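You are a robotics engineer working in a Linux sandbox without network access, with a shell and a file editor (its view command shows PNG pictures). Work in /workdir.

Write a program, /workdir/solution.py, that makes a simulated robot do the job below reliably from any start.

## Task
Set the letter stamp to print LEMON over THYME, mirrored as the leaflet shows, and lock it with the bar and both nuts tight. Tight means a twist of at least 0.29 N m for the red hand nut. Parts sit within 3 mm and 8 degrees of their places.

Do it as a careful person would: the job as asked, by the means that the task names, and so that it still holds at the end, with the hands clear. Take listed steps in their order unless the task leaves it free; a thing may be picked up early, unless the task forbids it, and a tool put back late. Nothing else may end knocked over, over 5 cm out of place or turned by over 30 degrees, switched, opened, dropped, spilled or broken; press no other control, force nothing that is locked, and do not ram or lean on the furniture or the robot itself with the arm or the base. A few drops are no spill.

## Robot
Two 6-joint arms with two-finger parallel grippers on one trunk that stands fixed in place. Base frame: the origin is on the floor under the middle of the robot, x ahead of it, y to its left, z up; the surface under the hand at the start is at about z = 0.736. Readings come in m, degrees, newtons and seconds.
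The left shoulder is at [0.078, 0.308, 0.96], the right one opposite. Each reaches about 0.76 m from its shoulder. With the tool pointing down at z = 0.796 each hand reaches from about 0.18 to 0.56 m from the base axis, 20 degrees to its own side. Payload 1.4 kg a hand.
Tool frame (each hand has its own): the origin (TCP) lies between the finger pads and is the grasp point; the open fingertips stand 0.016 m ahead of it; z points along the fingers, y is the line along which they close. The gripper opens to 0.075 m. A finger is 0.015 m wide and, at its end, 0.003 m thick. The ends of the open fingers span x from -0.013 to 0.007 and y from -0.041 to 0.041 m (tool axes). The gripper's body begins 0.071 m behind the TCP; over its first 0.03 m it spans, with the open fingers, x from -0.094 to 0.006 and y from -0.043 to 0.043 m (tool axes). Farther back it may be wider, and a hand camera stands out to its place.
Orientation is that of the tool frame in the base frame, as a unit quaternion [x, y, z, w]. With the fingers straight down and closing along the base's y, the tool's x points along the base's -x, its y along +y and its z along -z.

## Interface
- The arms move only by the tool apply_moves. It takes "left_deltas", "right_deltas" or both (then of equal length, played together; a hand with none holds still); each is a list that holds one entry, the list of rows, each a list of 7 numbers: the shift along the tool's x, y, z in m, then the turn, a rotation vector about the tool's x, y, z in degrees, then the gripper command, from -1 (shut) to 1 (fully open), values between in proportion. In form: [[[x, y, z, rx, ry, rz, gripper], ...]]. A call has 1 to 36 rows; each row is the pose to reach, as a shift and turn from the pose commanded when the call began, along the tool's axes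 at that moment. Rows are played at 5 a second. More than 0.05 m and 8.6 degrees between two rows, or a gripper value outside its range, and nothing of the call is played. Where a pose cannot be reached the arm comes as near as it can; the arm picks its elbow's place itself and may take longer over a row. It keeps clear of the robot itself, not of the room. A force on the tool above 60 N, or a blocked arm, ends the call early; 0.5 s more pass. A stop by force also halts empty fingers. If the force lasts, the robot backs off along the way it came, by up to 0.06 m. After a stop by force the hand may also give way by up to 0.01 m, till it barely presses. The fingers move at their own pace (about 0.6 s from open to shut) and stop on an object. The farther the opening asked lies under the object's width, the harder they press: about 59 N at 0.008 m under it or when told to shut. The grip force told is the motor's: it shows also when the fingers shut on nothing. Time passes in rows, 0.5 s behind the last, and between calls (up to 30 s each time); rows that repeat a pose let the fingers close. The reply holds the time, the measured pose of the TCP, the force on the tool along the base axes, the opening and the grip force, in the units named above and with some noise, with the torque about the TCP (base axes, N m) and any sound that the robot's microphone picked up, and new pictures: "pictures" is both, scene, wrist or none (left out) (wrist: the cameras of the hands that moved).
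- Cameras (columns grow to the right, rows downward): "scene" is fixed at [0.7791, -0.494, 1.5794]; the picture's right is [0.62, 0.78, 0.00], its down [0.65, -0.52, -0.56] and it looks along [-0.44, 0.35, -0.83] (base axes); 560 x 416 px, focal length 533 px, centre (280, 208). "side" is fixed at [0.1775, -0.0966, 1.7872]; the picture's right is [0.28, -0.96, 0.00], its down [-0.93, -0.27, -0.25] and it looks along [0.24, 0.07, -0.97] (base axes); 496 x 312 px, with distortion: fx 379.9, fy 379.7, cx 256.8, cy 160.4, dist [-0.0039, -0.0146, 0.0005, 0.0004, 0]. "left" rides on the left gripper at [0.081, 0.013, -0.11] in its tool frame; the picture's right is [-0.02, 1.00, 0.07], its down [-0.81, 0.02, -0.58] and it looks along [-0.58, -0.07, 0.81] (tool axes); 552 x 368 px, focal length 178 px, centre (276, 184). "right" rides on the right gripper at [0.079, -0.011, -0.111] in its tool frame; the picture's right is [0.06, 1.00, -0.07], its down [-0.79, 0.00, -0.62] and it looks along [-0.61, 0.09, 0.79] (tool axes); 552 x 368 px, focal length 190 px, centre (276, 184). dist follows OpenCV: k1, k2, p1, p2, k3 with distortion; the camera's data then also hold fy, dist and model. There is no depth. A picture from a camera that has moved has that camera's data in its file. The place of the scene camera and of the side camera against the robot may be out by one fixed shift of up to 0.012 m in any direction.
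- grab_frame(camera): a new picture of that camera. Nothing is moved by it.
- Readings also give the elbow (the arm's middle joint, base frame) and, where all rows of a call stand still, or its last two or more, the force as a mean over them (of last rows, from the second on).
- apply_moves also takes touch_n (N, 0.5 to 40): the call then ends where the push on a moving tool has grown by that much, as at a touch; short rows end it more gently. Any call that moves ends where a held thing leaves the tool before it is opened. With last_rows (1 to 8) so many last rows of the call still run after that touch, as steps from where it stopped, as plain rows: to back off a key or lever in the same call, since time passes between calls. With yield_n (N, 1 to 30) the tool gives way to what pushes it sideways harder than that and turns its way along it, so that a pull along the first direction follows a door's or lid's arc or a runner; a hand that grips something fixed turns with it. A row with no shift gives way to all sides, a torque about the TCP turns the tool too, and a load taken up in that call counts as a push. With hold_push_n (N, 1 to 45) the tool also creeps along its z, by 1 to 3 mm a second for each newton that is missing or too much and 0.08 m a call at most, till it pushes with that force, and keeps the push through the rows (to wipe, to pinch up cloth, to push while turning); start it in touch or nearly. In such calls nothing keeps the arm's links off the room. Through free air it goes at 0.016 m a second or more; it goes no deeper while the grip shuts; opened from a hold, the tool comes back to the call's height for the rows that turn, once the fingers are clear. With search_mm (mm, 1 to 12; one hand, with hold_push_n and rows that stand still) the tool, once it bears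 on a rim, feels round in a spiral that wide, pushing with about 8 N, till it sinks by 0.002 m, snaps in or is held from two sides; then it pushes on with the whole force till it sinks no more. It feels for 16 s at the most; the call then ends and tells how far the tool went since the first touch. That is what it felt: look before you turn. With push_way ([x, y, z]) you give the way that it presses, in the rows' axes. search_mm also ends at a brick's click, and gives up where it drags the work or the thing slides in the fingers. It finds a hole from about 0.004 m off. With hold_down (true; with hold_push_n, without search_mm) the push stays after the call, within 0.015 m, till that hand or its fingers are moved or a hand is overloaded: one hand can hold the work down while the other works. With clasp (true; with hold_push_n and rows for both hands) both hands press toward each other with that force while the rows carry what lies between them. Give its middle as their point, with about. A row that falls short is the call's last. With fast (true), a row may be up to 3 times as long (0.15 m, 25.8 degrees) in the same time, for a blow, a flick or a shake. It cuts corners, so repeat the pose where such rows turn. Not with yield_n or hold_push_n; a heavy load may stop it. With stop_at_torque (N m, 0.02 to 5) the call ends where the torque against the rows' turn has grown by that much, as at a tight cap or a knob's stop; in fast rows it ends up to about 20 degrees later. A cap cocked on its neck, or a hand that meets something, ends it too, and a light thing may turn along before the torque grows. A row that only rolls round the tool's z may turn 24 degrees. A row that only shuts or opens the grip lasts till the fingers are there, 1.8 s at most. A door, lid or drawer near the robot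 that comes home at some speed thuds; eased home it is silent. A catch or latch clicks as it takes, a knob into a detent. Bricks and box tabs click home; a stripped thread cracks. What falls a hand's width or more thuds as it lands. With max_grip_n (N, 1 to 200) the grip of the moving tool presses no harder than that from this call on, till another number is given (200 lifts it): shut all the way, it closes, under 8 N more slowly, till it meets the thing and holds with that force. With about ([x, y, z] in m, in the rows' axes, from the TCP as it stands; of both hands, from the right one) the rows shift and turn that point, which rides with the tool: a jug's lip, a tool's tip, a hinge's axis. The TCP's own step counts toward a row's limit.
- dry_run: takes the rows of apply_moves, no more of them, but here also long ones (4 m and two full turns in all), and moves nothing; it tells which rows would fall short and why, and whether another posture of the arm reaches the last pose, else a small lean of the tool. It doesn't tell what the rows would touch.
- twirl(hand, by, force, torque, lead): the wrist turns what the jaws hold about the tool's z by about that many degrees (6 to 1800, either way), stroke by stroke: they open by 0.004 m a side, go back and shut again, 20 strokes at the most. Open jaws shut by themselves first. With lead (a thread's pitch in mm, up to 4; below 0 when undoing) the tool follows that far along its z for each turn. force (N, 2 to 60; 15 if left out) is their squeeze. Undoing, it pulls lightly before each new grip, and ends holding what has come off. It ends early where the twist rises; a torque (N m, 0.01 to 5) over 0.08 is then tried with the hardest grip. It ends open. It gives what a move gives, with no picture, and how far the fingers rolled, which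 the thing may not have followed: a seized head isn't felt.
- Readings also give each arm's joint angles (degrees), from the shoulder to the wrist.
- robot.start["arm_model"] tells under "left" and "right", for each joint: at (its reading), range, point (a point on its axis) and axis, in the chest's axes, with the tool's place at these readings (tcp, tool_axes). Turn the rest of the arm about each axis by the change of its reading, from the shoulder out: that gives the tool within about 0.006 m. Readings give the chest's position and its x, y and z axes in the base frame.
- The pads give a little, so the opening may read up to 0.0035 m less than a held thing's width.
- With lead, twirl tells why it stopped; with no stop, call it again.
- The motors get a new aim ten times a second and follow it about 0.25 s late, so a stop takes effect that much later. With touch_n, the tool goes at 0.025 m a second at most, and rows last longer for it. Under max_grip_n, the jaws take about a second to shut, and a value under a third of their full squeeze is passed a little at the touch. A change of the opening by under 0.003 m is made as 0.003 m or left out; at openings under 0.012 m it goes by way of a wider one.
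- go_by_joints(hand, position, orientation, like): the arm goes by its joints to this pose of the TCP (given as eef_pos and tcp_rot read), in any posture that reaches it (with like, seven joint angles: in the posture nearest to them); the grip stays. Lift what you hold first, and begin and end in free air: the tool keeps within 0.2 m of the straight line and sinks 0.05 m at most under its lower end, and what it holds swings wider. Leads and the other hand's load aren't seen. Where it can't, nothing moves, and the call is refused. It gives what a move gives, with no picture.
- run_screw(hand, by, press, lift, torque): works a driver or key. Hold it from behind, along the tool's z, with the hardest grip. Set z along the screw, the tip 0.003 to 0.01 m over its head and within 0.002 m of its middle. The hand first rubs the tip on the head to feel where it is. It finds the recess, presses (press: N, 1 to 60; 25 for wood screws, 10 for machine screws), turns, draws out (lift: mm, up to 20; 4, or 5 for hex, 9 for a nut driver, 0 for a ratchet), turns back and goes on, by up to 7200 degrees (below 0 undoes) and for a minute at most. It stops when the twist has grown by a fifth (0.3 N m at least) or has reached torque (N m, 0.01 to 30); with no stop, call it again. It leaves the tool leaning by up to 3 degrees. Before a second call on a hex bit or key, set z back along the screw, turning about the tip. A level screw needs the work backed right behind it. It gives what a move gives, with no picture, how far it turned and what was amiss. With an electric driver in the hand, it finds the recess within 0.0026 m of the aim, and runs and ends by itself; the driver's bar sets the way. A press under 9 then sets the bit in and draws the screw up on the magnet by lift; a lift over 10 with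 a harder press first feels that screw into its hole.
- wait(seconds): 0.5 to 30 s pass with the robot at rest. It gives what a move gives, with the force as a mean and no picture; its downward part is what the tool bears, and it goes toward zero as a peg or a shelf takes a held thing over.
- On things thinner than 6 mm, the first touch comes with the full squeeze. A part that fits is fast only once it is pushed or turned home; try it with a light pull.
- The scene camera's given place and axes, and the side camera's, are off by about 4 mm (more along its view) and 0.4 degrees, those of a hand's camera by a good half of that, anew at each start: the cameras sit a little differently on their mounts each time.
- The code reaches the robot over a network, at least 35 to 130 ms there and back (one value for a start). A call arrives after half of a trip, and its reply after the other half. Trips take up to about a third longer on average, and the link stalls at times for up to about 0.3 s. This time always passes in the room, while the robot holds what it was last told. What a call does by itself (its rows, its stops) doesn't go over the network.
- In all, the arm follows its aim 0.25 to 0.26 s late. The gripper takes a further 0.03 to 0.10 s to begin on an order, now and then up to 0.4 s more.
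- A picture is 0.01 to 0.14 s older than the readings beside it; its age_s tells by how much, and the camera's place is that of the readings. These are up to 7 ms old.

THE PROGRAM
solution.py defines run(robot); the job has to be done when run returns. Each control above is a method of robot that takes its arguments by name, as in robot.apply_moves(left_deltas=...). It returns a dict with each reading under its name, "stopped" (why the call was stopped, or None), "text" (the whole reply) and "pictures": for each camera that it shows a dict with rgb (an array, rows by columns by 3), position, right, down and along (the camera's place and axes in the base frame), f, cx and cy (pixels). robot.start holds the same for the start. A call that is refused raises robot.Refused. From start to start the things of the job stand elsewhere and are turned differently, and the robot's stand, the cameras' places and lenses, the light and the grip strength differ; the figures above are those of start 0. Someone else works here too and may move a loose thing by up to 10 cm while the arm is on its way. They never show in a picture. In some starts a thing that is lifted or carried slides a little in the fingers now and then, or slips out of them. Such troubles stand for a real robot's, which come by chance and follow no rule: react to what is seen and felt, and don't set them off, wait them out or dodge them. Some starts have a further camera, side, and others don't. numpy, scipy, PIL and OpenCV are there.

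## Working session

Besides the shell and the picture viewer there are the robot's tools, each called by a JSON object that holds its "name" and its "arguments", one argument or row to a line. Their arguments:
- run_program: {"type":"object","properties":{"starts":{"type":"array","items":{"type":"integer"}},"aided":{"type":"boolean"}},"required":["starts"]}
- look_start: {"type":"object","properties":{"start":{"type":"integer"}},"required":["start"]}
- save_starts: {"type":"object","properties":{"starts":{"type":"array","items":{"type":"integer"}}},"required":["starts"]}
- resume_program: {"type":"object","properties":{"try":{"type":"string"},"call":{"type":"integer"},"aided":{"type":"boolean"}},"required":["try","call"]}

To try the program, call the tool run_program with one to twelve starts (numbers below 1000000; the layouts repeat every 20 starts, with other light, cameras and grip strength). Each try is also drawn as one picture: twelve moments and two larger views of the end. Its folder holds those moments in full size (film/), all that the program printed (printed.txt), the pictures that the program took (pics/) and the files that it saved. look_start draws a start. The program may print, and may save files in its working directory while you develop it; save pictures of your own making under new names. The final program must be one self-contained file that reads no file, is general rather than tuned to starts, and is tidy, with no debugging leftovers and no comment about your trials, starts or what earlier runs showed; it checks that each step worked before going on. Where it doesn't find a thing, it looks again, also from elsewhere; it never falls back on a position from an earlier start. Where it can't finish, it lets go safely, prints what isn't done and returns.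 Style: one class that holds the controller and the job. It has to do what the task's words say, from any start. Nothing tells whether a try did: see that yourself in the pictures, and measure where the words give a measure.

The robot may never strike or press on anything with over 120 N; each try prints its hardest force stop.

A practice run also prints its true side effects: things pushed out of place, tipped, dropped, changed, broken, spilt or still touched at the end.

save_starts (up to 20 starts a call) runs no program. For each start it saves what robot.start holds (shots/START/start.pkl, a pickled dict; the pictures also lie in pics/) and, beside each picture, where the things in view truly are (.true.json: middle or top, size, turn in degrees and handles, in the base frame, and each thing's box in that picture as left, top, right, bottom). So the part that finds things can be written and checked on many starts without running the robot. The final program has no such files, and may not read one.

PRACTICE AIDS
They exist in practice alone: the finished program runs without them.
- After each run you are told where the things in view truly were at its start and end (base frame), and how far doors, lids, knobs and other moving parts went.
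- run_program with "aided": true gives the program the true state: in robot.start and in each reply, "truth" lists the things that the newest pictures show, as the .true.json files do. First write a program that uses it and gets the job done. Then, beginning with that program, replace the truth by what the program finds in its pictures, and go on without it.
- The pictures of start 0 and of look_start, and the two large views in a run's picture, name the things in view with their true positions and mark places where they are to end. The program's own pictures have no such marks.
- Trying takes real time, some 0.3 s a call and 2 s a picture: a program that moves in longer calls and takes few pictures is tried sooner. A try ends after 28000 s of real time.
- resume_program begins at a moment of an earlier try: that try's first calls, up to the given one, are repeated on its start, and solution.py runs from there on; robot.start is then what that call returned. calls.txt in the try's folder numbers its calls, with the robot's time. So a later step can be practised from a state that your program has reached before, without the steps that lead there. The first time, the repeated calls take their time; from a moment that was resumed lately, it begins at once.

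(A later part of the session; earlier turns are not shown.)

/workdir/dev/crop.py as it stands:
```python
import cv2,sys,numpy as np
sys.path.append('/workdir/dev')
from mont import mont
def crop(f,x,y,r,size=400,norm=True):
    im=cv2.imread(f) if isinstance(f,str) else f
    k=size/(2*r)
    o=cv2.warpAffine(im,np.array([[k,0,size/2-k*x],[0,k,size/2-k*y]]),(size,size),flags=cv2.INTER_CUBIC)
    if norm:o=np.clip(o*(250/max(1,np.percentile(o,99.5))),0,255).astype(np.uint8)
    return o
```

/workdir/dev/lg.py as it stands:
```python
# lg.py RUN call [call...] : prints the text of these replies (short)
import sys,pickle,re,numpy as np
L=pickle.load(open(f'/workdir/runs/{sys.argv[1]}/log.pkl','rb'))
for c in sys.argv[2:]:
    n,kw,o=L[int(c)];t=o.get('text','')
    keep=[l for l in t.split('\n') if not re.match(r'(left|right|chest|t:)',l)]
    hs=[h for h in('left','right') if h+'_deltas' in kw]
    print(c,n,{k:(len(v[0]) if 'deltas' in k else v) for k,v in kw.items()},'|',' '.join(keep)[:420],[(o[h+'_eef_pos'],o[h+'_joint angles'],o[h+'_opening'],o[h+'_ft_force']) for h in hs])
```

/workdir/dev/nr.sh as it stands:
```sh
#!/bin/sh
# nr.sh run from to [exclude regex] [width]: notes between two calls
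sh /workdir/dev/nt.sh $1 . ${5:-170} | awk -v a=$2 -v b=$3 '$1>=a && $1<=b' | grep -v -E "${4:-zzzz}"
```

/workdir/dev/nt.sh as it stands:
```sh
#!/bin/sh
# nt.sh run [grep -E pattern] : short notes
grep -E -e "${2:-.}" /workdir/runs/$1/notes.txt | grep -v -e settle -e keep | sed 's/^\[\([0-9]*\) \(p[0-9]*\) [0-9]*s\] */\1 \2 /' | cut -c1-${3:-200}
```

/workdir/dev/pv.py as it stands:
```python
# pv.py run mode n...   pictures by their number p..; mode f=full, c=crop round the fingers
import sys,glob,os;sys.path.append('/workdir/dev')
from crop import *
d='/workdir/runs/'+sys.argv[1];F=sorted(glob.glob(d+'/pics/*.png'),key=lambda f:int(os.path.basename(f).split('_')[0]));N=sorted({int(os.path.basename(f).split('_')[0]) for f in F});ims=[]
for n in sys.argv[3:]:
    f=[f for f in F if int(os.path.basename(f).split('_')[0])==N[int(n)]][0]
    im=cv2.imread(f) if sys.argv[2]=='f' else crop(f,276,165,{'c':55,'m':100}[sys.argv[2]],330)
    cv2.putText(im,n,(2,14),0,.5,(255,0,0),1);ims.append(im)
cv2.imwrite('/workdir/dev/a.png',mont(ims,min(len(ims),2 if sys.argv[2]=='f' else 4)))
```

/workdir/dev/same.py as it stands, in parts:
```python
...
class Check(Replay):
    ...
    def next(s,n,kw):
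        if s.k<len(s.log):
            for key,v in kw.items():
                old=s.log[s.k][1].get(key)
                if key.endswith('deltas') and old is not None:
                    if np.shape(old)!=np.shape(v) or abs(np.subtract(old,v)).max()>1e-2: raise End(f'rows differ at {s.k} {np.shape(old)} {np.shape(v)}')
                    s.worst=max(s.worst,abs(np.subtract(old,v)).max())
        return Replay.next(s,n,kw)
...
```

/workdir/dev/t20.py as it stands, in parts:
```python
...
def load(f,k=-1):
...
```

```bash
cd /workdir && grep -E "^(3[01]|before|\[)|stamp block|letter n" runs/051_start368/printed.txt | cut -c1-150; grep -n "def dipped" -A42 src/p4_plan.py; grep -n "POCKET\|^SIZE\|^PLATE" -A1 src/p2_shapes.py | head -40
```

```text
[0.4961, -0.1403, 0.8056]
before
    {'name': 'letter stamp block', 'centre': [0.506, -0.096, 0.764], 'yaw': -79.0, 'tilt': 0, 'foot_top_z': [0.738, 0.789]}
    {'name': 'letter n block', 'centre': [0.494, -0.135, 0.792], 'yaw': 101.0, 'tilt': 17, 'foot_top_z': [0.772, 0.812]}
307 [0.4986, -0.1385, 0.7946] [8.7, 2.5, 2.6]
307
    {'name': 'letter stamp block', 'centre': [0.508, -0.097, 0.764], 'yaw': -79.0, 'tilt': 0, 'foot_top_z': [0.738, 0.789]}
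    {'name': 'letter n block', 'centre': [0.497, -0.134, 0.78], 'yaw': 101.0, 'tilt': 1, 'foot_top_z': [0.763, 0.798]}
308 [0.4963, -0.1368, 0.7935] [-6.7, -2.1, 8.3]
308
    {'name': 'letter stamp block', 'centre': [0.508, -0.097, 0.764], 'yaw': -79.0, 'tilt': 0, 'foot_top_z': [0.738, 0.789]}
    {'name': 'letter n block', 'centre': [0.497, -0.134, 0.78], 'yaw': 100.0, 'tilt': 1, 'foot_top_z': [0.763, 0.798]}
309 [0.4969, -0.1373, 0.7949] [-0.9, 0.1, 2.3]
309
    {'name': 'letter stamp block', 'centre': [0.508, -0.097, 0.764], 'yaw': -79.0, 'tilt': 0, 'foot_top_z': [0.738, 0.789]}
    {'name': 'letter n block', 'centre': [0.497, -0.134, 0.78], 'yaw': 100.0, 'tilt': 1, 'foot_top_z': [0.763, 0.798]}
310 [0.4954, -0.1372, 0.7942] [-1.1, 0.2, 0.5]
310
    {'name': 'letter stamp block', 'centre': [0.508, -0.097, 0.764], 'yaw': -79.0, 'tilt': 0, 'foot_top_z': [0.738, 0.789]}
    {'name': 'letter n block', 'centre': [0.497, -0.134, 0.78], 'yaw': 100.0, 'tilt': 0, 'foot_top_z': [0.763, 0.797]}
311 [0.4917, -0.1386, 0.8266] [2.4, -0.4, -2.8]
311
    {'name': 'letter stamp block', 'centre': [0.508, -0.097, 0.764], 'yaw': -79.0, 'tilt': 0, 'foot_top_z': [0.738, 0.789]}
    {'name': 'letter n block', 'centre': [0.494, -0.135, 0.783], 'yaw': 101.0, 'tilt': 17, 'foot_top_z': [0.763, 0.803]}
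122:def dipped(scale, side, across, along, height, share=1.0, yaw=0.0):
123-    """Pose against its seat of a block that is tilted to dip one corner of its foot.
124-
125-    The corner's place is given in mm from the pocket's corner under it: inward, and up from the rim.
126-    """
127-    corner = np.multiply([-SIZE["block"][0] / 2, side * SIZE["block"][1] / 2, 0], scale * MM)
128-    place = corner + np.multiply([across, -side * along, POCKET_DEPTH * scale + height], MM)
129-    return turn(2, yaw) @ shift(*place) @ turn(1, -15 * share) @ turn(0, -9.5 * side * share) @ shift(*-corner)
130-
131-
132-def hooked(place, hole, along, aside, height, pitch=0.0, yaw=0.0):
133-    """Pose of a part that is tilted about its hole, which lies at `hole` on its x; offsets from `place` in mm."""
134-    return place @ shift(along * MM, aside * MM, height * MM) @ turn(2, yaw) @ turn(1, pitch) @ shift(-hole)
135-
136-
137-def tween(*steps):
138-    """Values for each row, from steps that give the row at which they are reached and then the values."""
139-    rows, *columns = np.transpose(steps)
140-    return np.transpose([np.interp(np.arange(rows[-1] + 1), rows, column) for column in columns])
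141-
142-
143-def spiral(spacing, count):
144-    """Evenly spread points round the origin, from the inside out."""
145-    steps = np.arange(count)
146-    return spacing * steps[:, None]**0.5 * np.stack([np.cos(2.4 * steps), np.sin(2.4 * steps)], 1)
147-
148-
149-def wobble(steps, amplitudes, period):
150-    """Adds a swing that dies away at both ends."""
151-    rows = np.arange(len(steps))
152-    return steps + np.outer(np.sin(2 * np.pi * rows / period) * np.minimum(rows, rows[::-1]).clip(0, 5) / 5, amplitudes)
153-
154-
155-def insertion(press):
156-    """The way of a block into its pocket, as arguments of dipped; the aim lies deeper by `press` mm."""
157-    return tween((0, 4, 4.5, 3, 1, 0), (4, 4, 4.5, -4.5, 1, 0), (12, 1, -8, -4.5 - press, 1, 0),
158-                 (20, -7, -6, -5.5 - press, 1, 0), (36, -5, -6, -8 - press / 2, 0, 0),
159-                 (40, -3, -3, -10, 0, 2), (44, 3, 2, -10, 0, -2), (48, 0, 0, -13, 0, 0))
160-
161-
162-# The way of the bar down its stud, as arguments of hooked.
163-BAR_PITCH = 14
164-SINKING = wobble(tween((0, 0, 0, -5, BAR_PITCH, 0), (8, -1, 0, -7, 12, 0), (28, 0, 0, -12, 9, 0)), [0, 4, 0, 0, 0], 10)
5:PLATE, STUD, POCKET_DEPTH, PITCH, ROW, STUD_X = 32.0, 17.0, 8.0, 16.5, 17.0, 72.0
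6-FOOT, STEM, STEM_SIZE = 8.0, 30.5, (13.6, 15.8)
7:SIZE = {"block": (13.6, 24.0, 33.0), "nut": (25.2, 25.2, 13.0), "bar": (167.6, 16.2, 8.0),
8-        "stamp": (180.0, 80.0, PLATE)}
--
15:TYPE_SEATS = [Seat(letter, (2 - k) * PITCH, y, PLATE - POCKET_DEPTH)
16-              for word, y in ROWS.items() for k, letter in enumerate(word)]
--
70:        plate, floor = [rectangle(172.0, 72.0)], PLATE - POCKET_DEPTH
71-        return [([rectangle(length, width)], 0, floor, "wood"), (plate, floor, PLATE, "rim"),
```

```bash
cd /workdir && sh dev/mk.sh >/dev/null; cat > dev/rel.py <<'E'
import sys,pickle,glob,numpy as np
from scipy.spatial.transform import Rotation as R
rows=[]
for d in sorted(sum([glob.glob(f'/workdir/runs/{p}*') for p in sys.argv[1:]],[])):
    try:L=pickle.load(open(d+'/log.pkl','rb'))
    except Exception: continue
    for line in open(d+'/notes.txt'):
        w=line.split()
        if len(w)>3 and w[2]=='insert':
            c=int(w[0]);kw=L[c][1];h='left' if 'left_deltas' in kw else 'right'
            P=lambda i:np.array(L[i][2][h+'_eef_pos'])
            k=next((i for i in range(c+1,c+4) if L[i][0]=='apply_moves' and L[i][2][h+'_opening']>0.019),None)
            if k is None: continue
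            e=next(i for i in range(k,k+8) if P(i)[2]-P(k)[2]>0.015)
            M=R.from_quat(L[c][2][h+'_tcp_rot']).as_matrix()
            rows.append((d[-12:],c,*[(P(i)-P(k-1))@M[:,1]*1000 for i in (c,k,e-1,e)],(P(e)-P(k-1))@M[:,0]*1000,(P(k)-P(k-1))[2]*1000))
A=np.array([r[2:] for r in rows])
print(len(A),'cols: pressed, opened, before rise, risen (tool y) | risen x | opened z');print('mean',A.mean(0).round(2));print('std',A.std(0).round(2));print('max',abs(A).max(0).round(1))
print('corr',np.corrcoef(A.T)[3].round(2), np.polyfit(A[:,1],A[:,3],1))
for r in sorted(rows,key=lambda r:-abs(r[5]))[:14]:print(r[:2],np.round(r[2:],1))
E
python dev/rel.py 045 046 047 048 049; grep -n "TRIM_GAIN\|JOINT_FRICTION\|JOINT_DELAY" src/p1_geom.py; grep -n "def finger_corners" -A10 src/*.py; grep -n "def grips_of" -A45 src/p4_plan.py
```

```text
0 cols: pressed, opened, before rise, risen (tool y) | risen x | opened z
mean nan
std nan
src/p2_shapes.py:122:def finger_corners(side, opening):
src/p2_shapes.py-123-    """Corners of one wedge-shaped finger in the tool frame."""
src/p2_shapes.py-124-    sections = [(16, -5, 6, 3), (0, -19, 7, 6), (-67, -70, 15, 28)]
src/p2_shapes.py-125-    return np.array([(x * MM, side * (opening / 2 + y * MM), z * MM)
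src/p2_shapes.py-126-                     for z, back, front, thick in sections for x in (back, front) for y in (0, thick)])
src/p2_shapes.py-127-
177:def grips_of(kind, scale):
178-    """Ways to hold a part: the tool's poses in its frame, the widths held, and the costs of carrying and fitting.
179-
180-    A lean above zero tips the hand toward its camera. A block is held off-centre, so that the fingers miss its
181-    neighbour. The stamp is held by a stud, or across its "type".
182-    """
183-    leans, back = [-50, -40, -30, -20, -10, 0, 7, 14, 21, 30, 38, 44, 49], 0
184-    if kind == "block":
185-        x, yaw, lean = grid([0], range(0, 360, 90), range(-130, 131, 10))
186-        z, width = STEM - 6 + 0.15 * np.maximum(lean - 110, 0), np.where(yaw % 180, *STEM_SIZE)
187-        cost = np.where((yaw % 180 == 0) & (lean < -80), np.inf, 0)
188-        usable = [(yaw == 0) & (abs(lean - 20) <= 10), (yaw == 180) & (abs(lean) <= 20)]
189-        fitting = np.select(usable, [((lean - 15) / 15)**2, (lean / 20)**2], np.inf)
190-        back = np.select(usable, [10 - 0.18 * lean, -3.5 - 0.1 * lean]) * MM
191-    elif kind == "nut":
192-        x, yaw, lean, back = grid([0], [90], leans, [0, 0.004, 0.008])
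193-        z, width, cost = 9.5, SIZE["nut"][0] + 0 * x, (back / 0.003)**2
194-        fitting = np.where((lean == 0) & (back == 0), 0, np.inf)
195-    elif kind == "bar":
196-        x, yaw, lean = grid([-62, -30, 0, 30, 62], [0], leans)
197-        z, width, cost = 7.5, SIZE["bar"][1] + 0 * x, abs(x) / 50
198-        fitting = np.where((x == 62) & (abs(lean - BAR_PITCH) < 8), ((lean - BAR_PITCH) / 5)**2, np.inf)
199-    elif kind == "stamp":
200-        x, yaw, lean = grid([-STUD_X, STUD_X], [yaw for yaw in range(0, 360, 15) if abs(yaw % 180 - 90) <= 45], leans)
201-        z, width = PLATE + 9, 5 + 0 * x
202-        fitting = cost = ((yaw % 180 - 90) / 25)**2
203-    else:
204-        x, yaw, lean = grid([0], [0, 180], leans)
205-        z, width = PLATE + 7, SIZE["bar"][1] + 2 * STEM_SIZE[1] + 0 * x
206-        fitting = cost = (lean / 40)**2
207-    pads = shift(x * scale * MM, 0, z * scale * MM) @ turn(2, yaw) @ shift(-back)
208-    poses = pads @ turn(1, -lean) @ DOWN @ shift(z=-PAD)
209-    return SimpleNamespace(poses=poses, widths=width * scale * MM, carrying=cost, fitting=fitting)
210-
211-
212-@lru_cache(maxsize=None)
213-def braces(scale):
214-    """The tool's poses beside the stamp in which shut fingers keep it from turning with the nut on its +x stud."""
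215-    yaw, outward, aside = grid(range(0, 360, 45), (15, 30, 45), (-20, 0, 20))
216-    stud = STUD_X * scale * MM
217-    poses = shift(-stud, 0, 0.012) @ turn(1, -outward) @ turn(0, aside) @ turn(2, yaw) @ DOWN @ shift(z=-TIP)
218-    points = carry_points(poses, gripper_points(0.0))
219-    bulge = -np.where(points[..., 2] < PLATE * MM, points[..., 1], 1).min(1)
220-    poses = (shift(y=SIZE["stamp"][1] / 2 * scale * MM + bulge) @ poses)[bulge < 0.025]
221-    return poses[norm(carry_points(poses, gripper_points(0.0))[..., :2] - [stud, 0], axis=2).min(1) > 0.13]/workdir/dev/rel.py:18: RuntimeWarning: Mean of empty slice.
  print(len(A),'cols: pressed, opened, before rise, risen (tool y) | risen x | opened z');print('mean',A.mean(0).round(2));print('std',A.std(0).round(2));print('max',abs(A).max(0).round(1))
numpy/_core/_methods.py:144: RuntimeWarning: invalid value encountered in scalar divide
  ret = ret.dtype.type(ret / rcount)
numpy/_core/_methods.py:222: RuntimeWarning: Degrees of freedom <= 0 for slice
  ret = _var(a, axis=axis, dtype=dtype, out=out, ddof=ddof,
numpy/_core/_methods.py:180: RuntimeWarning: invalid value encountered in divide
  arrmean = um.true_divide(arrmean, div, out=arrmean,
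numpy/_core/_methods.py:214: RuntimeWarning: invalid value encountered in scalar divide
  ret = ret.dtype.type(ret / rcount)
Traceback (most recent call last):
  File "/workdir/dev/rel.py", line 18, in <module>
    print(len(A),'cols: pressed, opened, before rise, risen (tool y) | risen x | opened z');print('mean',A.mean(0).round(2));print('std',A.std(0).round(2));print('max',abs(A).max(0).round(1))
                                                                                                                                                                        ~~~~~~~~~~^^^
ValueError: zero-size array to reduction operation maximum which has no identity
```

```bash
cd /workdir && grep -m2 insert runs/049_start368/notes.txt
```

```text
[120 p47 201s]   insert -1 -1.11 [-1.2 -0.64 -1.8 -0.12 -0.11 -0.29] [-7.7 -3.2 7.1] attempt 0
[157 p55 256s]   insert -1 -0.19 [0.36 -0.37 -1.1 -0.04 -0.24 -0.22] [-7.4 -3.3 7.6] attempt 0
```

```bash
cd /workdir && sed -i "s/w\[2\]=='insert'/w[3]=='insert'/; s/c=int(w\[0\])/c=int(w[0][1:])/" dev/rel.py && python dev/rel.py 045 046 047 048 049; grep -n "TRIM_GAIN\|JOINT_FRICTION\|JOINT_DELAY" src/p[1-4]*.py
```

```text
585 cols: pressed, opened, before rise, risen (tool y) | risen x | opened z
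mean [ 0.04 -0.04 -0.04 -0.32 -4.06  0.1 ]
std [0.46 0.74 0.74 1.64 5.39 0.7 ]
max [ 2.1  4.5  4.5 11.6 22.4  3.4]
corr [-0.07  0.42  0.42  1.   -0.02  0.02] [ 0.93565764 -0.2897226 ]
('049_start369', 495) [  0.4  -0.   -0.  -11.6  -6.    0. ]
('045_start110', 91) [ 0.2  0.1  0.1 11.  -8.6 -0.2]
('047_start326', 405) [ 0.4 -0.1 -0.1 -6.7 -2.3 -0.1]
('047_start326', 213) [-0.   0.   0.  -6.5 -0.5 -0.2]
('048_start355', 415) [ 0.1 -1.5 -1.5 -5.7  0.6 -1. ]
('049_start368', 308) [-0.9 -2.8 -2.8 -5.  -0.7 -2. ]
('047_start321', 407) [  0.3  -0.4  -0.4  -5.  -15.9  -0.3]
('048_start342', 402) [-0.3 -2.8 -2.8 -4.5 -0.4  1.4]
('047_start329', 508) [ 0.3  0.   0.  -4.3 -6.1  0.4]
('047_start332', 207) [-0.5 -1.3 -1.3 -3.9  1.5 -0.4]
('048_start355', 382) [ 0.2 -1.1 -1.1 -3.9  0.2 -0.6]
('046_start307', 257) [  0.8   2.4   2.4   3.9 -11.1  -1.1]
('049_start367', 404) [  0.5  -0.9  -0.9  -3.8 -10.1   0.9]
('049_start365', 268) [ 0.9 -0.7 -0.7 -3.7 -1.   0.3]
src/p4_plan.py:9:JOINT_FRICTION = np.array([0.05, 0.3, 0.08, 0.48, 0.48, 0.55])
src/p4_plan.py:10:TRIM_GAIN = np.array([0.15, 0.3, 0.5, 0.2, 0.1, 0.1])
src/p4_plan.py:11:JOINT_DELAY = np.array([0, 0, 0, 0.45, 0.45, 0.45])
```

```bash
cd /workdir && sh dev/nr.sh 049_start367 555 680 | cut -c1-200 | head -90; python dev/lg.py 049_start367 623 624 625 626 | cut -c1-420
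```

```text
556 p151 confirm bar [0.76 0.75] 0.84 0 0.98 [-5.1 -0.21 -0.46 -0.02 0.02 0.06]
559 p151 touch -1.17 pressed 3.83 [-3.4 6 16.1]
561 p152 confirm bar [0.68 0.7] 0.78 0 0.96 [-2.9 -1.2 1.4 -0.01 0.02 0.01]
563 p152 grip 15.4 16.04 57.3 [1.7 0 1.9]
565 p153 load 0.5 [1.9 -0.04 -1.7 -0.01 0.09 -0.16] 0 0.66
567 p154 load 0.43 [-0.53 -0.01 0.4 -0.01 0.01 -0.08] 0 0.7
567 p154 SETBACK the place was not free
570 p155 load 0.42 [0.05 -0.07 -0.07 -0.01 0.02 -0.05] 0 0.67
571 p155 SETBACK the place was not free
575 p156 load 0.61 [7 -0.02 -5.5 -0.02 0.04 -0.34] 0 0.47
576 p156 SETBACK the place was not free
580 p157 load 0.32 [-6 0.75 5 -0.01 -0.16 -0.06] 0 0.57
584 p157 touch -0.49 pressed 4.51 [-2.3 1.8 4.4]
590 p158 confirm bar [0.8 0.8] 0.89 0 1 [5.5 -0.66 0.43 -0.04 0.01 0.2]
590 p158 plan bar left cost 9.51 take 0.56 grip 36 slack 0 tilt 38.5 [0.31 -0.17]
592 p159 confirm bar [0.87 0.87] 0.97 0 1 [1.7 -0.33 0.05 0.01 0.02 -0.18]
594 p160 confirm bar [0.67 0.75] 0.84 0 1 [-1.3 -0.49 1.3 0 0.03 -0.02]
597 p160 touch -1.49 pressed 3.51 [-4.1 3.7 2.5]
599 p161 confirm bar [0.6 0.52] 0.66 0 0.99 [4.1 0.29 -0.71 0.02 -0 -0.07]
603 p161 grip 15.4 16.04 57.3 [3.3 0 1.7]
605 p162 load 0.57 [3.9 -0.29 -3 -0.01 -0.02 0.01] 0 0.64
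607 p163 load 0.61 [0.09 -0.19 0.09 -0 -0.19 0.06] 0 0.65
609 p163 touch 4.65 pressed 9.65 [-3.4 4.1 12.7]
615 p164 confirm bar [0.86 0.85] 0.95 0 1 [16.2 -1.3 0.19 -0.01 -0 -0.02]
615 p164 plan bar right cost 1.34 take 1.29 grip 59 slack 0 tilt 12.47 direct
618 p165 confirm bar [0.83 0.83] 0.93 0 1 [8 -3.3 0.22 0 0.01 -0.37]
620 p166 confirm bar [0.87 0.87] 0.97 0 1 [-1.3 0.71 0.02 -0.02 0.01 0.56]
625 p166 SETBACK stopped in row 6 (right hand): the force on the tool passed its limit at 60 N (the readings are from after the stop); the commanded pose is now the measu
626 p166 plan bar right cost 1.44 take 1.38 grip 59 slack 0 tilt 15.55 direct
628 p166 restated None [0.52 -0.48 1.3 0.12 -0.05 0.09]
630 p167 confirm bar [0.82 0.82] 0.91 0 1 [5.2 2 -0.19 0.01 0.01 0.16]
632 p168 confirm bar [0.82 0.82] 0.91 0 1 [-0.74 -0.6 -0.02 -0 0.02 -0.14]
635 p168 touch -0.42 pressed 4.58 [-2.6 -1.7 24.7]
637 p169 confirm bar [0.81 0.81] 0.9 0 0.99 [-0.29 -1.4 -0.11 0 0.05 -0.16]
639 p169 grip 15.4 16.04 57.5 [-0.24 0 0.02]
641 p170 load 0.95 [0.57 0.1 0.08 -0.03 0.23 -0.6] 0 0.98
643 p171 load 0.89 [0.02 -0.05 0.18 0 0.15 0.2] 0 0.97
643 p171 stamp [0.01] 0.52 [-0.93 0.29 2.1 -0.44 -0.48 -1.9]
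644 p171 restated None [-0.1 -0.2 0.01 0 -0 -0]
647 p172 stamp [-0.01] 0.62 [4.9 4.9 -1.7 -0.2 -0.02 0.87]
649 p173 stamp [-0.01] 0.71 [-1.6 2.2 -3.1 -0.1 -0.13 1.9]
651 p174 stamp [0.03] 0.34 [-0.83 2.5 -1.6 -0.31 -0.09 1.4]
655 p178 spot 1.83
657 p179 stamp [0.16 0.58] 0.76 [9.4 4 1.2 0.01 -0.2 -5.4]
657 p179 SETBACK the stamp was not in its place
659 p180 load 0.98 [-0.41 -0.47 0.3 0.04 0.21 0.33] 0 0.98
661 p180 touch -1.79 pressed 3.21 [-10.8 1.4 4.7]
668 p181 confirm bar [0.88 0.88] 0.98 0 1 [0.61 0.72 0.01 -0.01 0.01 -0.36]
668 p181 plan bar right cost 1.36 take 1.3 grip 59 slack 0 tilt 13.75 direct
670 p182 confirm bar [0.89 0.89] 0.99 0 1 [-0.52 -0.42 0.01 -0.01 0.02 -0.08]
672 p183 confirm bar [0.89 0.89] 0.98 0 1 [-1.2 -0.49 0.05 -0.01 0.03 0.17]
675 p183 touch -1.45 pressed 3.55 [3 -1.1 6.2]
677 p184 confirm bar [0.87 0.87] 0.97 0 1 [2 0.89 0.07 -0.01 0.03 0.06]
679 p184 grip 15.4 16.04 57.3 [0.26 0 1.1]
623 apply_moves {'right_deltas': 3, 'fast': True} |  [([0.3105, -0.1204, 0.763], [35.7, 25.2, 0.0, 127.6, 18.4, 78.3, -52.2], 0.0315, [-4.0, -1.0, 30.3])]
624 apply_moves {'right_deltas': 3, 'fast': True} |  [([0.3108, -0.1203, 0.7633], [35.7, 25.2, 0.0, 127.5, 18.5, 78.3, -52.2], 0.0315, [-2.9, -1.3, 29.3])]
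625 apply_moves {'right_deltas': 6, 'fast': True} | stops so far: 1, the hardest at 60 N stopped in row 6 (right hand): the force on the tool passed its limit at 60 N (the readings are from after the stop); the commanded pose is now the measured one [([0.3124, -0.1194, 0.7666], [35.7, 25.0, 0.0, 126.9, 19.4, 78.5, -52.1], 0.0317, [-4.1, -1.8, 24.9])]
626 apply_moves {'right_deltas': 5, 'fast': True} | stops so far: 1, the hardest at 60 N [([0.308, -0.124, 0.8133], [35.5, 17.3, 0.0, 123.9, 31.2, 78.4, -52.1], 0.032, [-0.2, 0.0, -3.9])]
```

```bash
cd /workdir && python dev/lg.py 049_start367 617 619 620 621 622 629 631 633 634 635 636 638 639 640| cut -c1-220; grep -E "^\[(619|62[0-5]) " runs/049_start367/notes.txt | cut -c1-130; python dev/pv.py 049_start367 f 165 166 167 171; cat src/p6_look.py
```

```text
617 apply_moves {'right_deltas': 10, 'fast': True} |  [([0.3064, -0.1289, 0.8227], [35.0, 14.4, 0.0, 125.2, 31.8, 78.6, -52.4], 0.075, [0.7, -0.5, 3.7])]
619 apply_moves {'right_deltas': 13, 'fast': False, 'touch_n': 30} |  [([0.3111, -0.1178, 0.7752], [36.0, 23.1, 0.0, 127.1, 20.5, 78.2, -51.7], 0.032, [0.6, -1.0, 2.0])]
620 grab_frame {'camera': 'right'} | taken []
621 apply_moves {'right_deltas': 4, 'fast': True} |  [([0.3105, -0.1205, 0.7632], [35.7, 25.2, 0.0, 127.5, 18.5, 78.3, -52.1], 0.0315, [-4.7, -2.0, 29.8])]
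622 apply_moves {'right_deltas': 3, 'fast': True} |  [([0.3103, -0.1203, 0.7631], [35.7, 25.3, 0.0, 127.6, 18.5, 78.3, -52.1], 0.0315, [-3.4, -2.0, 31.4])]
629 apply_moves {'right_deltas': 15, 'fast': True} | stops so far: 1, the hardest at 60 N [([0.3125, -0.2358, 0.8196], [13.2, 8.3, 0.0, 133.6, 39.7, 102.8, 104.1], 0.075, [3.4, 2.1, -1.5])]
631 apply_moves {'right_deltas': 12, 'fast': False, 'touch_n': 30} | stops so far: 1, the hardest at 60 N [([0.3139, -0.2436, 0.7759], [11.8, 16.2, 0.0, 137.1, 28.4, 103.4, 103.0], 0.0324, [-5.3, -0.4, 1.6])]
633 apply_moves {'right_deltas': 4, 'fast': True} | stops so far: 1, the hardest at 60 N [([0.3149, -0.2407, 0.7545], [12.2, 20.7, 0.0, 138.1, 22.8, 103.0, 103.8], 0.0324, [-3.7, -1.4, 2.8])]
634 apply_moves {'right_deltas': 3, 'fast': True} | stops so far: 1, the hardest at 60 N [([0.3162, -0.2423, 0.7564], [11.9, 20.3, 0.0, 138.0, 23.0, 103.1, 103.5], 0.0324, [0.2, 0.6, -4.0])]
635 apply_moves {'right_deltas': 5, 'fast': True} | stops so far: 1, the hardest at 60 N [([0.3161, -0.2419, 0.7476], [12.0, 22.3, 0.0, 138.1, 21.2, 103.2, 103.6], 0.0322, [-2.6, -1.7, 24.7])]
636 apply_moves {'right_deltas': 3, 'fast': True} | stops so far: 1, the hardest at 60 N [([0.317, -0.2418, 0.7531], [12.0, 21.0, 0.0, 138.1, 22.1, 103.2, 103.8], 0.0324, [3.6, 1.0, -3.1])]
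638 apply_moves {'right_deltas': 3, 'fast': True} | stops so far: 1, the hardest at 60 N [([0.3153, -0.241, 0.7522], [12.2, 21.0, 0.0, 138.4, 21.9, 103.2, 104.1], 0.0324, [3.3, -0.8, -2.6])]
639 apply_moves {'right_deltas': 2, 'fast': True} | stops so far: 1, the hardest at 60 N [([0.3156, -0.2413, 0.7521], [12.2, 21.0, 0.0, 138.4, 21.9, 103.2, 104.2], 0.0154, [1.3, 0.9, 0.2])]
640 apply_moves {'right_deltas': 6, 'fast': True} | stops so far: 1, the hardest at 60 N [([0.3126, -0.242, 0.8237], [12.2, 7.4, 0.0, 133.5, 40.6, 103.4, 104.2], 0.0154, [0.7, -0.3, -5.3])]
[619 p165 1002s]   settle [1.4 0.03 -0.55] dq [0.79 8.9 1.7 -11.4 -0.38 0.42] res [-0.16 0.25 -0.23 -0.04 -0.06 -0.23] trim [-0.04
[620 p166 1002s]   confirm bar [0.87 0.87] 0.97 0 1 [-1.3 0.71 0.02 -0.02 0.01 0.56]
[621 p166 1004s]   settle [1 1.7 -7.2] dq [-0.2 3.3 1 -4.3 -0.13 -0.83] res [0.09 1.1 0.53 -2.3 -0.17 -0.55] trim [-0.07 -0.03 0.1
[622 p166 1005s]   settle [1.2 1.5 -7.1] dq [0.09 1.1 0.53 -2.3 -0.17 -0.55] res [0.04 1.1 0.49 -2.2 -0.16 -0.52] trim [-0.07 -0.0
[623 p166 1006s]   settle [1 1.6 -7] dq [0.04 1.1 0.49 -2.2 -0.16 -0.52] res [0.07 1.1 0.52 -2.3 -0.16 -0.41] trim [-0.07 -0.03 0.
[625 p166 1009s] SETBACK stopped in row 6 (right hand): the force on the tool passed its limit at 60 N (the readings are from afte

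    # ------------------------------------------------------------ the look round

    def spot_stamp(self):
        """Rough pose of the stamp: the one on which the cameras agree best."""
        shape, found = shape_of("stamp", self.scale, self.fitted), []
        for camera in self.robot.start["pictures"]:
            if camera in HANDS:
                view = self.look(camera)
            else:
                picture = self.robot.grab_frame(camera=camera)["pictures"][camera]
                view = make_view(picture, camera_pose(picture))
            poses = shift(0.5, 0, self.table) @ turn(2, np.arange(-180, 0, 10))
            for likeness, guess in seek(view, shape, poses, self.table + PLATE * MM, 0.36, 0.003, 3):
                match = fit(view, shape, guess, [15, 15, 15, 3, 3, 10])
                found.append((likeness * (0.3 + match.score) * match.seen, guess))
        support = [sum(score for score, other in found if norm(other[:3, 3] - pose[:3, 3]) < 0.04) + own
                   for own, pose in found]
        note("spot", max(support, default=0))
        return found[np.argmax(support)][1] if max(support, default=0) > 0.7 else None

    def survey(self, x, y, span=0.4):
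        """Pictures of the table round a point, from many postures of both arms."""
        views = []
        for hand in HANDS:
            side = np.sign(ARM_BASE[hand][1])
            across = np.linspace(np.clip(y + side * span, -span - 0.08, span + 0.08), y / 2 + side * 0.04, 4)
            spots = ([(x - 0.14, y, 0) for y in across] + [(x, y, side * roll) for roll in (-80, 0, 80)]
                     + [(x + 0.1, y, side * 70) for y in across[::-1]]
                     + [(x - 0.02, y, side * -60) for y in across[:3]])
            views += [self.view_from_above([hand], np.array([*spot, self.table + PLATE * MM]), 0.19, 0.11, roll)
                      for *spot, roll in spots]
        return [view for view in views if view]

    def place_of(self, sighting):
        """Pose of what a picture showed, by the present knowledge of the arm's errors and the parts' scale."""
        local = sighting.local.copy()
        local[:3, 3] *= self.scale / sighting.scale
        return sighting.view.pose @ local

    def calibrate(self, views, groups):
        """Finds the arms' errors, table height and parts' scale with which the sightings of each thing agree."""
        sightings = [sighting for group in groups for sighting in group]
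        owner = np.repeat(np.arange(len(groups)), [len(group) for group in groups])
        local = np.array([sighting.local for sighting in sightings])
        joints = np.array([sighting.view.joints for sighting in sightings])
        hands = np.array([sighting.view.hand for sighting in sightings])
        scales = np.array([sighting.scale for sighting in sightings])
        noise = np.diag(np.square([0.8, 0.8, 0.8, 0.25, 0.25, 0.25]))
        doubts = inv([sighting.firmness + 1e-4 * np.eye(6) for sighting in sightings])
        weights = inv(np.linalg.cholesky(doubts + noise))
        yaws = np.array([heading(self.place_of(sighting)[:, 0]) for sighting in sightings])
        periods = np.array([SYMMETRY.get(sighting.name, 180) for sighting in sightings])
        clearest = [self.place_of(group[0]) for group in groups]
        places = np.array([[*pose[:2, 3] / MM, 0, heading(pose[:, 0])] for pose in clearest])
        flips = np.round((yaws - places[owner, 3]) / periods) * periods
        lifts = np.array([0.3 if group[0].name == "stamp" else 2.0 for group in groups])
        postures = inverse("left", shift(*grid((0.3, 0.35, 0.4, 0.45), (0.1, 0.3)), 0.8) @ DOWN)

        def adopt(values):
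            for hand, errors in zip(HANDS, values[2:34].reshape(2, -1)):
                self.arms[hand].errors = USUAL_ERRORS + errors * ERROR_SPREAD
            self.table, self.scale = ROUGH_TABLE_HEIGHT + 0.007 * values[0], 1 + 0.05 * values[1]
            return values[34:].reshape(-1, 4)

        def residuals(values, tolerance):
            x, y, lift, yaw = adopt(values)[owner].T
            seen = local.copy()
            seen[:, :3, 3] *= (self.scale / scales)[:, None]
            for hand in HANDS:
                own = hands == hand
                seen[own] = self.true_pose(hand, joints[own]) @ self.mount(hand) @ seen[own]
            error = to_vector(shift(-x * MM, -y * MM, -self.table - lift * MM) @ seen @ turn(2, -yaw - flips))
            error = np.einsum("nij,nj->ni", weights, error / VECTOR_UNIT)
            error /= (1 + (error**2).sum(1, keepdims=True) / tolerance**2)**0.42
            shifts = [(self.true_pose(hand, postures) - forward(hand, postures))[:, :3, 3] for hand in HANDS]
            return np.concatenate([error.ravel(), (shifts / TOOL_SHIFT).ravel(), values[:34], values[36::4] / lifts])

        values = np.concatenate([[(self.table - ROUGH_TABLE_HEIGHT) / 0.007, (self.scale - 1) / 0.05],
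                                 *((self.arms[hand].errors - USUAL_ERRORS) / ERROR_SPREAD for hand in HANDS),
                                 places.ravel()])
        for tolerance in (10, 3):
            values = least_squares(residuals, values, args=(tolerance,), max_nfev=20, ftol=1e-4).x
        adopt(values)
        note("calib", len(sightings), self.table * 1000, self.scale * 100)
        for view in views:
            view.pose = self.true_pose(view.hand, view.joints) @ self.mount(view.hand)

    def sight_stamp(self, view, fitted, poses, reach, rises=(0,)):
        """The stamp in a picture, sought round the poses; at several heights while the arm's errors are unknown."""
        shape, top = shape_of("stamp", self.scale, fitted), poses[0, 2, 3] + (PLATE + len(fitted)) * MM
        cell, least = (0.002, 0.15) if reach < 0.05 else (0.003, 0.3)
        found = [item for rise in rises
                 for item in seek(view, shape, shift(z=rise) @ poses, top + rise, reach, cell, least=least)]
        spread = [15, 15, 15, 4, 4, 10] if len(rises) > 1 else [8, 8, 2, 0.4, 0.4, 6]
        return [match_part(view, "stamp", self.scale, guess, spread, (2, 1), fitted)
                for _, guess in sorted(found, key=lambda item: item[0])[-1:]]

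    def group(self, sightings, tolerance, label=str):
        """Sightings that show one and the same thing, the clearest first."""
        groups = []
        for sighting in sorted(sightings, key=lambda sighting: -sighting.quality):
            gaps = [norm((self.place_of(sighting) - self.place_of(group[0]))[:2, 3])
                    if label(group[0].name) == label(sighting.name) else np.inf for group in groups]
            if min(gaps, default=np.inf) < tolerance:
                groups[np.argmin(gaps)].append(sighting)
            else:
                groups.append([sighting])
        return groups

    def sight_all(self, views, kinds):
        return [sighting for view, kind in product(views, kinds)
                for sighting in sight(view, kind, np.array([*view.pose[:2, 3], self.table]), 0.24, self.scale, 2.0)]

    def middle_of(self, thing):
        return apply(thing.pose, [0, 0, self.size_of(thing.name)[2] / 2])

    def enlist(self, views, sightings):
        """Adds the things that the sightings show, and as unread blocks of no trust whatever else stands out."""
        clutter, places = mosaic(views, np.array([*self.middle, self.table + 0.008]), GROUND_CELL, standing_out)
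        clutter, found = blur(clutter, 1.5), []
        for group in self.group(sightings, 0.008, kind_of):
            weights = np.array([0.55 * item.quality**3 * (0.25 / norm(item.local[:3, 3]))**4 for item in group])
            votes = [weights[[other.name == item.name for other in group]].sum() for item in group]
            best = group[np.argmax(votes + 0.01 * weights)]
            trust = min(max(votes), 0.3) if best.name == "?" else max(votes)
            if trust > (0.2 if best.name == "?" else 0.6) or self.ground_at(clutter, self.place_of(best)[:3, 3]) > 0.2:
                found.append(SimpleNamespace(name=best.name, pose=self.place_of(best), trust=trust, checked=False))
        found.sort(key=lambda thing: (thing.name != "stamp", -thing.trust))
        found += [SimpleNamespace(name="?", pose=shift(*places[at][:2], self.table), trust=0.0, checked=False)
                  for at in peaks(clutter, 0.25, 3, 80)]
        for thing in found:
            x, y = thing.pose[:2, 3] - self.middle
            room = self.room_at(thing.pose[:3, 3], trust=-1)
            if room > 0.004 if thing.trust > 0.3 else room > 0.011 and -0.28 < x < 0.26 and abs(y) < 0.58:
                self.things.append(thing)

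    def map_ground(self, views):
        """Maps the mats and how far each point of the table lies from an edge of a mat or of the known table."""
        plan, places = mosaic(views, np.array([*self.middle, self.table]), GROUND_CELL,
                              lambda tone: np.dstack([tone[..., 1] - tone[..., 0], np.gradient(tone, axis=1)]))
        x, y = places[..., 0], places[..., 1]
        sure = np.array([self.middle_of(thing) for thing in self.things if thing.trust > 0.3])
        low, high = sure.min(0), np.maximum(sure.max(0), self.middle_of(self.stamp) + 0.09)
        self.limits[0] = high[0]
        self.widen_limits(low, high)
        mats = np.zeros(x.shape, np.uint8)
        band = (x > low[0]) & (x < self.limits[0])
        green = band & (plan[..., 0] > np.percentile(plan[band & (y > low[1]) & (y < high[1]), 0], 30) + 0.33)
        for outline in cv2.findContours(green.astype(np.uint8), cv2.RETR_EXTERNAL, cv2.CHAIN_APPROX_SIMPLE)[0]:
            if cv2.contourArea(outline) * GROUND_CELL**2 > 0.003:
                cv2.fillConvexPoly(mats, np.round(cv2.boxPoints(cv2.minAreaRect(outline))).astype(np.int32), 1)
        edges = []
        for slope in np.arange(-0.2, 0.2, 0.01):
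            nearest = (sure[:, 0] - slope * sure[:, 1]).min()
            line = np.round((nearest - x + slope * y) / GROUND_CELL)
            edges += [(norm(plan[line == k, 1:].clip(-0.1, 0.1).sum(0)), slope, nearest - k * GROUND_CELL)
                      for k in range(4, 36)]
        _, slope, front = max(edges)
        note("front edge", slope, front, max(edges)[0], np.median([e[0] for e in edges]))
        inside = x - slope * y - front
        known = (inside > 0.008) & (x < high[0]) & (y > low[1] - 0.1) & (y < high[1] + 0.1)
        footing = sum(ndimage.distance_transform_edt(known & (mats == on), GROUND_CELL) for on in (0, 1))
        self.ground = SimpleNamespace(places=places, mats=mats, footing=footing, inside=inside)

    def ground_at(self, layer, points):
        """Values of a map of the table at the given points."""
        cells = np.round((points[..., :2] - self.middle) / GROUND_CELL * [1, -1]).astype(int) + len(layer) // 2
        return layer[cells[..., 1].clip(0, len(layer) - 1), cells[..., 0].clip(0, len(layer) - 1)]

    def look_round(self):
        """Finds the stamp, then the arms' errors, the loose parts and the free table."""
        for hand in HANDS:
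            self.park(hand)
        rough = self.spot_stamp()
        if rough is None:
            for hand in HANDS:
                self.view_from_above([hand], np.array([0.48, ARM_BASE[hand][1] / 3, self.table]), 0.3, 0.15)
                rough = self.spot_stamp() if rough is None else rough
        if rough is None:
            raise RuntimeError("the stamp is not in view")
        self.middle = rough[:2, 3]
        self.limits = rough[[0, 1, 1], 3] + [0.11, -0.48, 0.48]
        views = self.survey(*self.middle)
        self.views = views  #dev
        guesses, rises = rough @ turn(2, [-7, 0, 7]), np.arange(-0.03, 0.04, 0.012)
        stamps = [sighting for view in views for sighting in self.sight_stamp(view, (), guesses, 0.09, rises)
                  if sighting.quality > 0.6]
        if len(stamps) < 3:
            raise InterruptedError("the stamp was not seen clearly")
        self.calibrate(views, [max(self.group(stamps, 0.06), key=len)])
        parts = self.sight_all(views, ("block", "nut", "bar"))
        for tolerance in (0.02, 0.01):
            self.calibrate(views, [group for group in self.group(stamps + parts, tolerance) if len(group) > 2])
        self.enlist(views, max(self.group(stamps, 0.008), key=len) + parts + self.sight_all(views, ["?"]))
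        self.stamp = self.things[0]
        self.map_ground(views)
        note("things", *[f"{t.name}:{t.trust:.2f}{versus(self, t)}" for t in self.things if t.trust or "FALSE" not in versus(self, t)], len(self.things))
        note("errors", *[self.arms[h].errors for h in HANDS])

    # ------------------------------------------------------------ keeping track of things

    def hide_load(self, view):
        load = self.arms[view.hand].load
        if load:
            fingers = np.concatenate([finger_corners(side, load.width) for side in (-1, 1)])
            for corners in (apply(load.held, self.corners_of(load.name, 0.003)), fingers):
                hide(view, apply(self.tool(view.hand), corners))

    def locate_stamp(self, view, loose=()):
        """Renews the stamp's pose from a picture, with `loose` parts lying on it; False if it isn't seen."""
        self.hide_load(view)
        fitted = self.fitted + loose
        guess = shift(*self.stamp.pose[:2, 3], self.table) @ turn(2, heading(self.stamp.pose[:, 0]))
        found = [match_part(view, "stamp", self.scale, guess, [8, 8, 2, 0.4, 0.4, 4], (2, 1), fitted)]
        found += self.sight_stamp(view, fitted, guess @ turn(2, [-5, 0, 5]), 0.03)
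        if max(sighting.quality for sighting in found) < 0.55:
            found += self.sight_stamp(view, fitted, guess @ turn(2, np.arange(0, 360, 6)), 0.25)
        best = max(found, key=lambda sighting: sighting.quality)
        note("  stamp", [f.quality for f in found], best.seen, to_vector(inv(guess) @ best.pose) / VECTOR_UNIT)
        if best.quality > 0.42:
            self.stamp.pose = nearest_turn("stamp", best.pose, guess)
        return best.quality > 0.42

    def search_stamp(self, hand):
        """Looks for the stamp from higher up and from several sides, also where the fixed cameras see it."""
        self.arms[other_than(hand)].parked = False
        for roll, distance in product((0, 70, -70), (0.28, 0.2)):
            rough = self.spot_stamp() if roll and distance < 0.25 else None
            if rough is not None:
                self.stamp.pose = nearest_turn("stamp", rough, self.stamp.pose)
            view = self.view_from_above([hand], self.stamp.pose[:3, 3], distance, TRAVEL_HEIGHT, roll)
            if view and self.locate_stamp(view):
                return
        raise RuntimeError("the stamp is not in view")

    def confirm(self, view, thing):
        """Refines a loose thing's place from a close picture; gives how clearly it is seen there, turned that way.

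        The thing is sought on the level, or, if it is seen from low down, on a slope that faces the camera.
        """
        ray = (thing.pose - view.pose)[:3, 3]
        line = view.pose[:3, 3] + np.outer(np.linspace(0, 0.93, 30), ray)
        for other in self.things:
            in_line = gap(line, other.pose, self.size_of(other.name)).min() < 0.003
            if in_line and other is not thing and other.trust > 0.3:
                hide(view, apply(other.pose, self.corners_of(other.name, 0.001)))
        slope = max(0.0, 45 - np.degrees(np.arcsin(-ray[2] / norm(ray))))
        frame = turn(1, slope) @ turn(2, -heading(ray))
        view, pose = altered(view, pose=frame @ view.pose), frame @ thing.pose
        top = apply(pose, [0, 0, self.size_of(thing.name)[2]])[2]
        cell, unread = 0.002 if thing.name == "bar" else 0.001, thing.name == "?"
        found = seek(view, shape_of(thing.name, self.scale), pose[None], top, 0.016, cell, by_edges=unread)
        matches = [match_part(view, thing.name, self.scale, guess, (4, 4, 0.1, 0.05, 0.05, 0.3 if slope else 1.5))
                   for guess in [pose] + [guess for _, guess in found]]
        best = max(matches, key=lambda match: match.quality + unread * match.outline)
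        note("  confirm", thing.name, [m.quality for m in matches], best.score, best.detail, best.seen, to_vector(inv(pose) @ best.pose) / VECTOR_UNIT)
        snap(best, "confirm")  #dev
        if best.quality > 0.3:
            thing.pose = inv(frame) @ best.pose
        return max(best.quality, 0.25 * (1 - matches[0].seen))

    def check_spot(self, view, thing, spot):
        """Makes sure that the table is bare where a thing is to be put; any edge there is marked on the map."""
        self.hide_load(view)
        for other in self.things:
            if other.trust > 0.3 and other is not self.arms[view.hand].load:
                hide(view, apply(other.pose, self.corners_of(other.name, 0.006) * [1, 1, 1 + (other is self.stamp)]))
        light, clear, places = plan_view(view, spot[:3, 3], 0.11, 0.002)
        sharp = norm(edge_field(np.log(light + 0.004)), axis=2) > 0.17**2
        edges = places[sharp & (cv2.erode(clear.astype(np.uint8), disc(2)) > 0)]
        edges = edges[gap(edges, spot, self.size_of(thing.name)) < 0.005]
        if len(edges) > 8:
            for edge in edges:
                room = norm(self.ground.places - edge, axis=2) - 0.006
                self.ground.footing = np.minimum(self.ground.footing, room).clip(0)
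            raise InterruptedError("the place was not free")

    def sight_near(self, view, thing):
        """The best sighting at a thing's place, or else one nearby that may be it and is not known as another."""
        def plausible(sighting):
            middle = self.middle_of(sighting)
            margin = 0.02 if sighting.name == "?" else -0.01
            return (self.room_at(middle, thing, 0.3) > 0.004 and self.ground_at(self.ground.inside, middle) > margin
                    and (norm((middle - centre)[:2]) < 0.03 or len({thing.name, sighting.name} - {"?"}) < 2))

        centre = self.middle_of(thing)
        centre[2] = self.table + self.ground_at(self.ground.mats, centre) * MAT * MM
        for reach in (0.02, 0.14)[:1 + (thing.trust > 0.3)]:
            found = [sighting for guise in guises_of(kind_of(thing.name))
                     for sighting in sight(view, guise, centre, reach, self.scale) if plausible(sighting)]
            note("  near", thing.name, reach, [(f.name, f.quality) for f in found])
            if found:
                return max(found, key=lambda sighting: sighting.quality - 0.3 * (sighting.name == "?"))
        return None

    def examine(self, thing):
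        """Looks at a thing from several sides until two readings agree; strikes it off the list if it isn't there."""
        readings, seen = [altered(thing)], False
        for roll in (None, -60, 60, 0):
            view = self.view_from_above(HANDS, self.middle_of(thing), 0.15, TRAVEL_HEIGHT, roll)
            best = view and self.sight_near(view, thing)
            if best:
                thing.name, thing.pose, thing.checked, seen = best.name, best.pose, True, True
                note("  at", versus(self, thing))
                if any(alike(best, reading, 0.008) for reading in readings):
                    thing.trust = 1.0
                    self.widen_limits(self.middle_of(thing))
                    return
                readings.append(best)
            elif not seen and (roll is not None or thing.trust <= 0.3 and self.footing_at(thing) < 0.016):
                break
        thing.trust = 0.1
        if not seen:
            self.forget(thing)

    def footing_at(self, thing):
        return self.ground_at(self.ground.footing, self.middle_of(thing))

    def forget(self, thing):
        self.things = [other for other in self.things if other is not thing]

    def find(self, name):
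        """The loose part of that name, or else a block that has yet to be stood up and read."""
        wanted, kind = [seat.name for seat in self.pending()], kind_of(name)
        for searches in range(3):
            if searches:
                views = self.survey(*self.middle + [0.06 * (3 - 2 * searches), 0], 0.5)
                self.things = [thing for thing in self.things if thing.trust > 0.3 and kind_of(thing.name) != kind]
                self.enlist(views, self.sight_all(views, guises_of(kind)))
            while True:
                known = [thing for thing in self.things if thing.trust > 0.3 and kind_of(thing.name) == kind]
                names = [thing.name for thing in known]
                for thing in known:
                    if thing.name == name and thing.checked:
                        return thing
                surplus = Counter(names) - Counter(wanted)
                doubtful = [thing for thing in self.things if kind_of(thing.name) == kind and not thing.checked
                            and (thing.trust or "?" not in names)
                            and (thing.name == name or thing.trust < 0.6 or thing.name in surplus)]
                if not doubtful:
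                    break
                self.examine(max(doubtful, key=lambda thing: (thing.name == name, thing.name in wanted,
                                                              thing.trust + self.footing_at(thing))))
            if "?" in names:
                return known[names.index("?")]
        raise RuntimeError(f"no {name} was found")
```

View /workdir/dev/a.png

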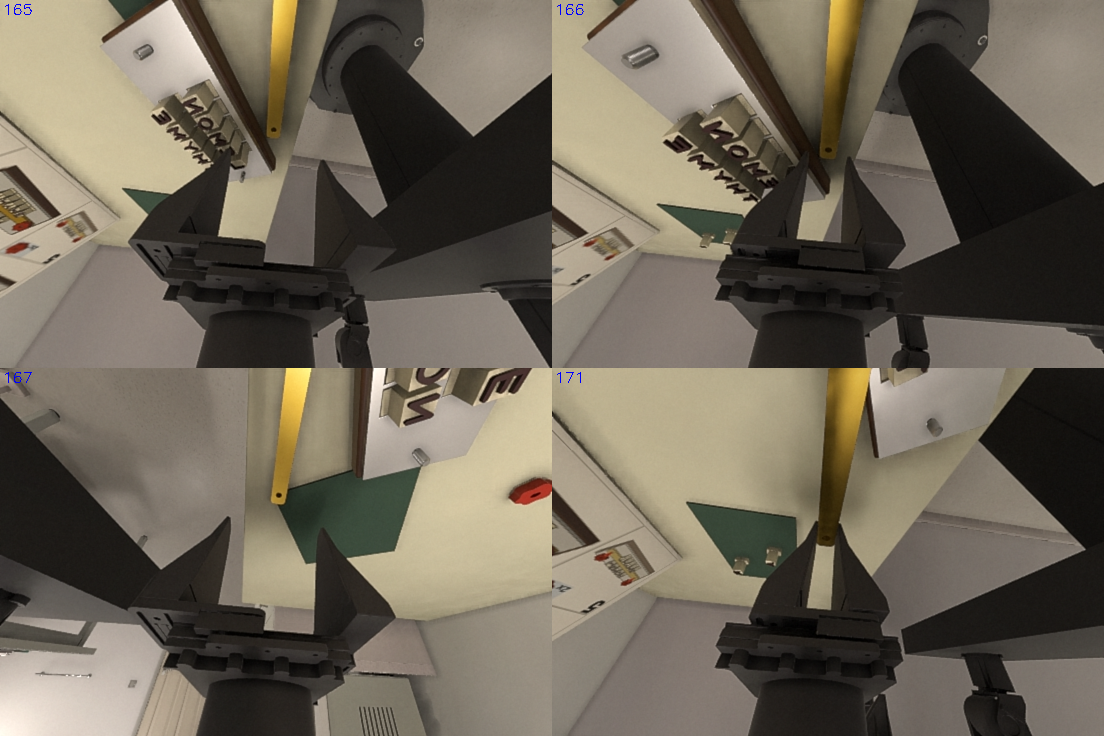

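```bash
cd /workdir && sh dev/nr.sh 049_start367 500 556 | cut -c1-170 | tail -22; python dev/pv.py 049_start367 f 148 150 154 158
```

```text
510 p141 confirm bar [0.84 0.84] 0.94 0 1 [0.07 0.08 -0 -0 0.02 -0]
513 p141 touch -2.36 pressed 2.64 [4.4 4.9 7.6]
514 p141 touch -2.24 pressed 6.76 [-1.5 -2.1 12.5]
516 p142 confirm bar [0.82 0.82] 0.91 0 1 [1.6 0.06 0.06 -0 -0.01 -0.09]
518 p142 grip 15.9 16.04 56.7 [0 0 -0.6]
520 p143 load 0.88 [1.7 -0.06 0.04 -0.01 0.21 0.16] 0 0.95
522 p144 load 0.86 [-0.06 -0.31 0.01 0.02 0.14 0.24] 0 0.95
524 p144 touch -2.54 pressed 2.46 [-4.5 -4 7.3]
525 p144 touch -1.91 pressed 7.09 [-0.5 -0.1 12]
532 p145 confirm bar [0.84 0.84] 0.93 0 1 [-0.24 -0.84 0.02 -0 -0.01 -0.19]
532 p145 berth 7.92 work [3.9] [0.41 -0.05] 90 from [0.53 -0.13] 75.08 right 135 [nut] 16.97
532 p145 plan nut right cost 22.15 take 18.09 grip 21 slack -10 tilt 14 [0.39 0.09]
532 p145 berth 5.12 work [3.9] [0.41 -0.05] 90 from [0.53 -0.13] 75.08 right 135 [] 16.97
536 p147 stamp [0.69 0.69] 0.98 [0.46 2.4 0 -0.45 0.46 -0.02]
538 p148 stamp [0.69 0.69] 0.95 [1.1 -1.5 1.1 -0.77 0.32 -0.03]
541 p148 touch -1.94 pressed 3.06 [-6.8 -1.9 4.9]
543 p148 grip 4.6 4.95 57 [0.17 0 2.1]
545 p148 touch -1.04 pressed 3.96 [4.2 0.9 8.5]
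551 p149 stamp [0.68 0.68] 0.97 [-0.14 1.2 0.07 -0.18 0.31 -0.01]
551 p149 plan bar left cost 8.85 take 1.83 grip 10 slack 0 tilt 38.04 [0.51 -0.11]
554 p150 confirm bar [0.83 0.84] 0.93 0 1 [-6.2 -6.4 -0.95 -0.01 0.02 0.05]
556 p151 confirm bar [0.76 0.75] 0.84 0 0.98 [-5.1 -0.21 -0.46 -0.02 0.02 0.06]
```

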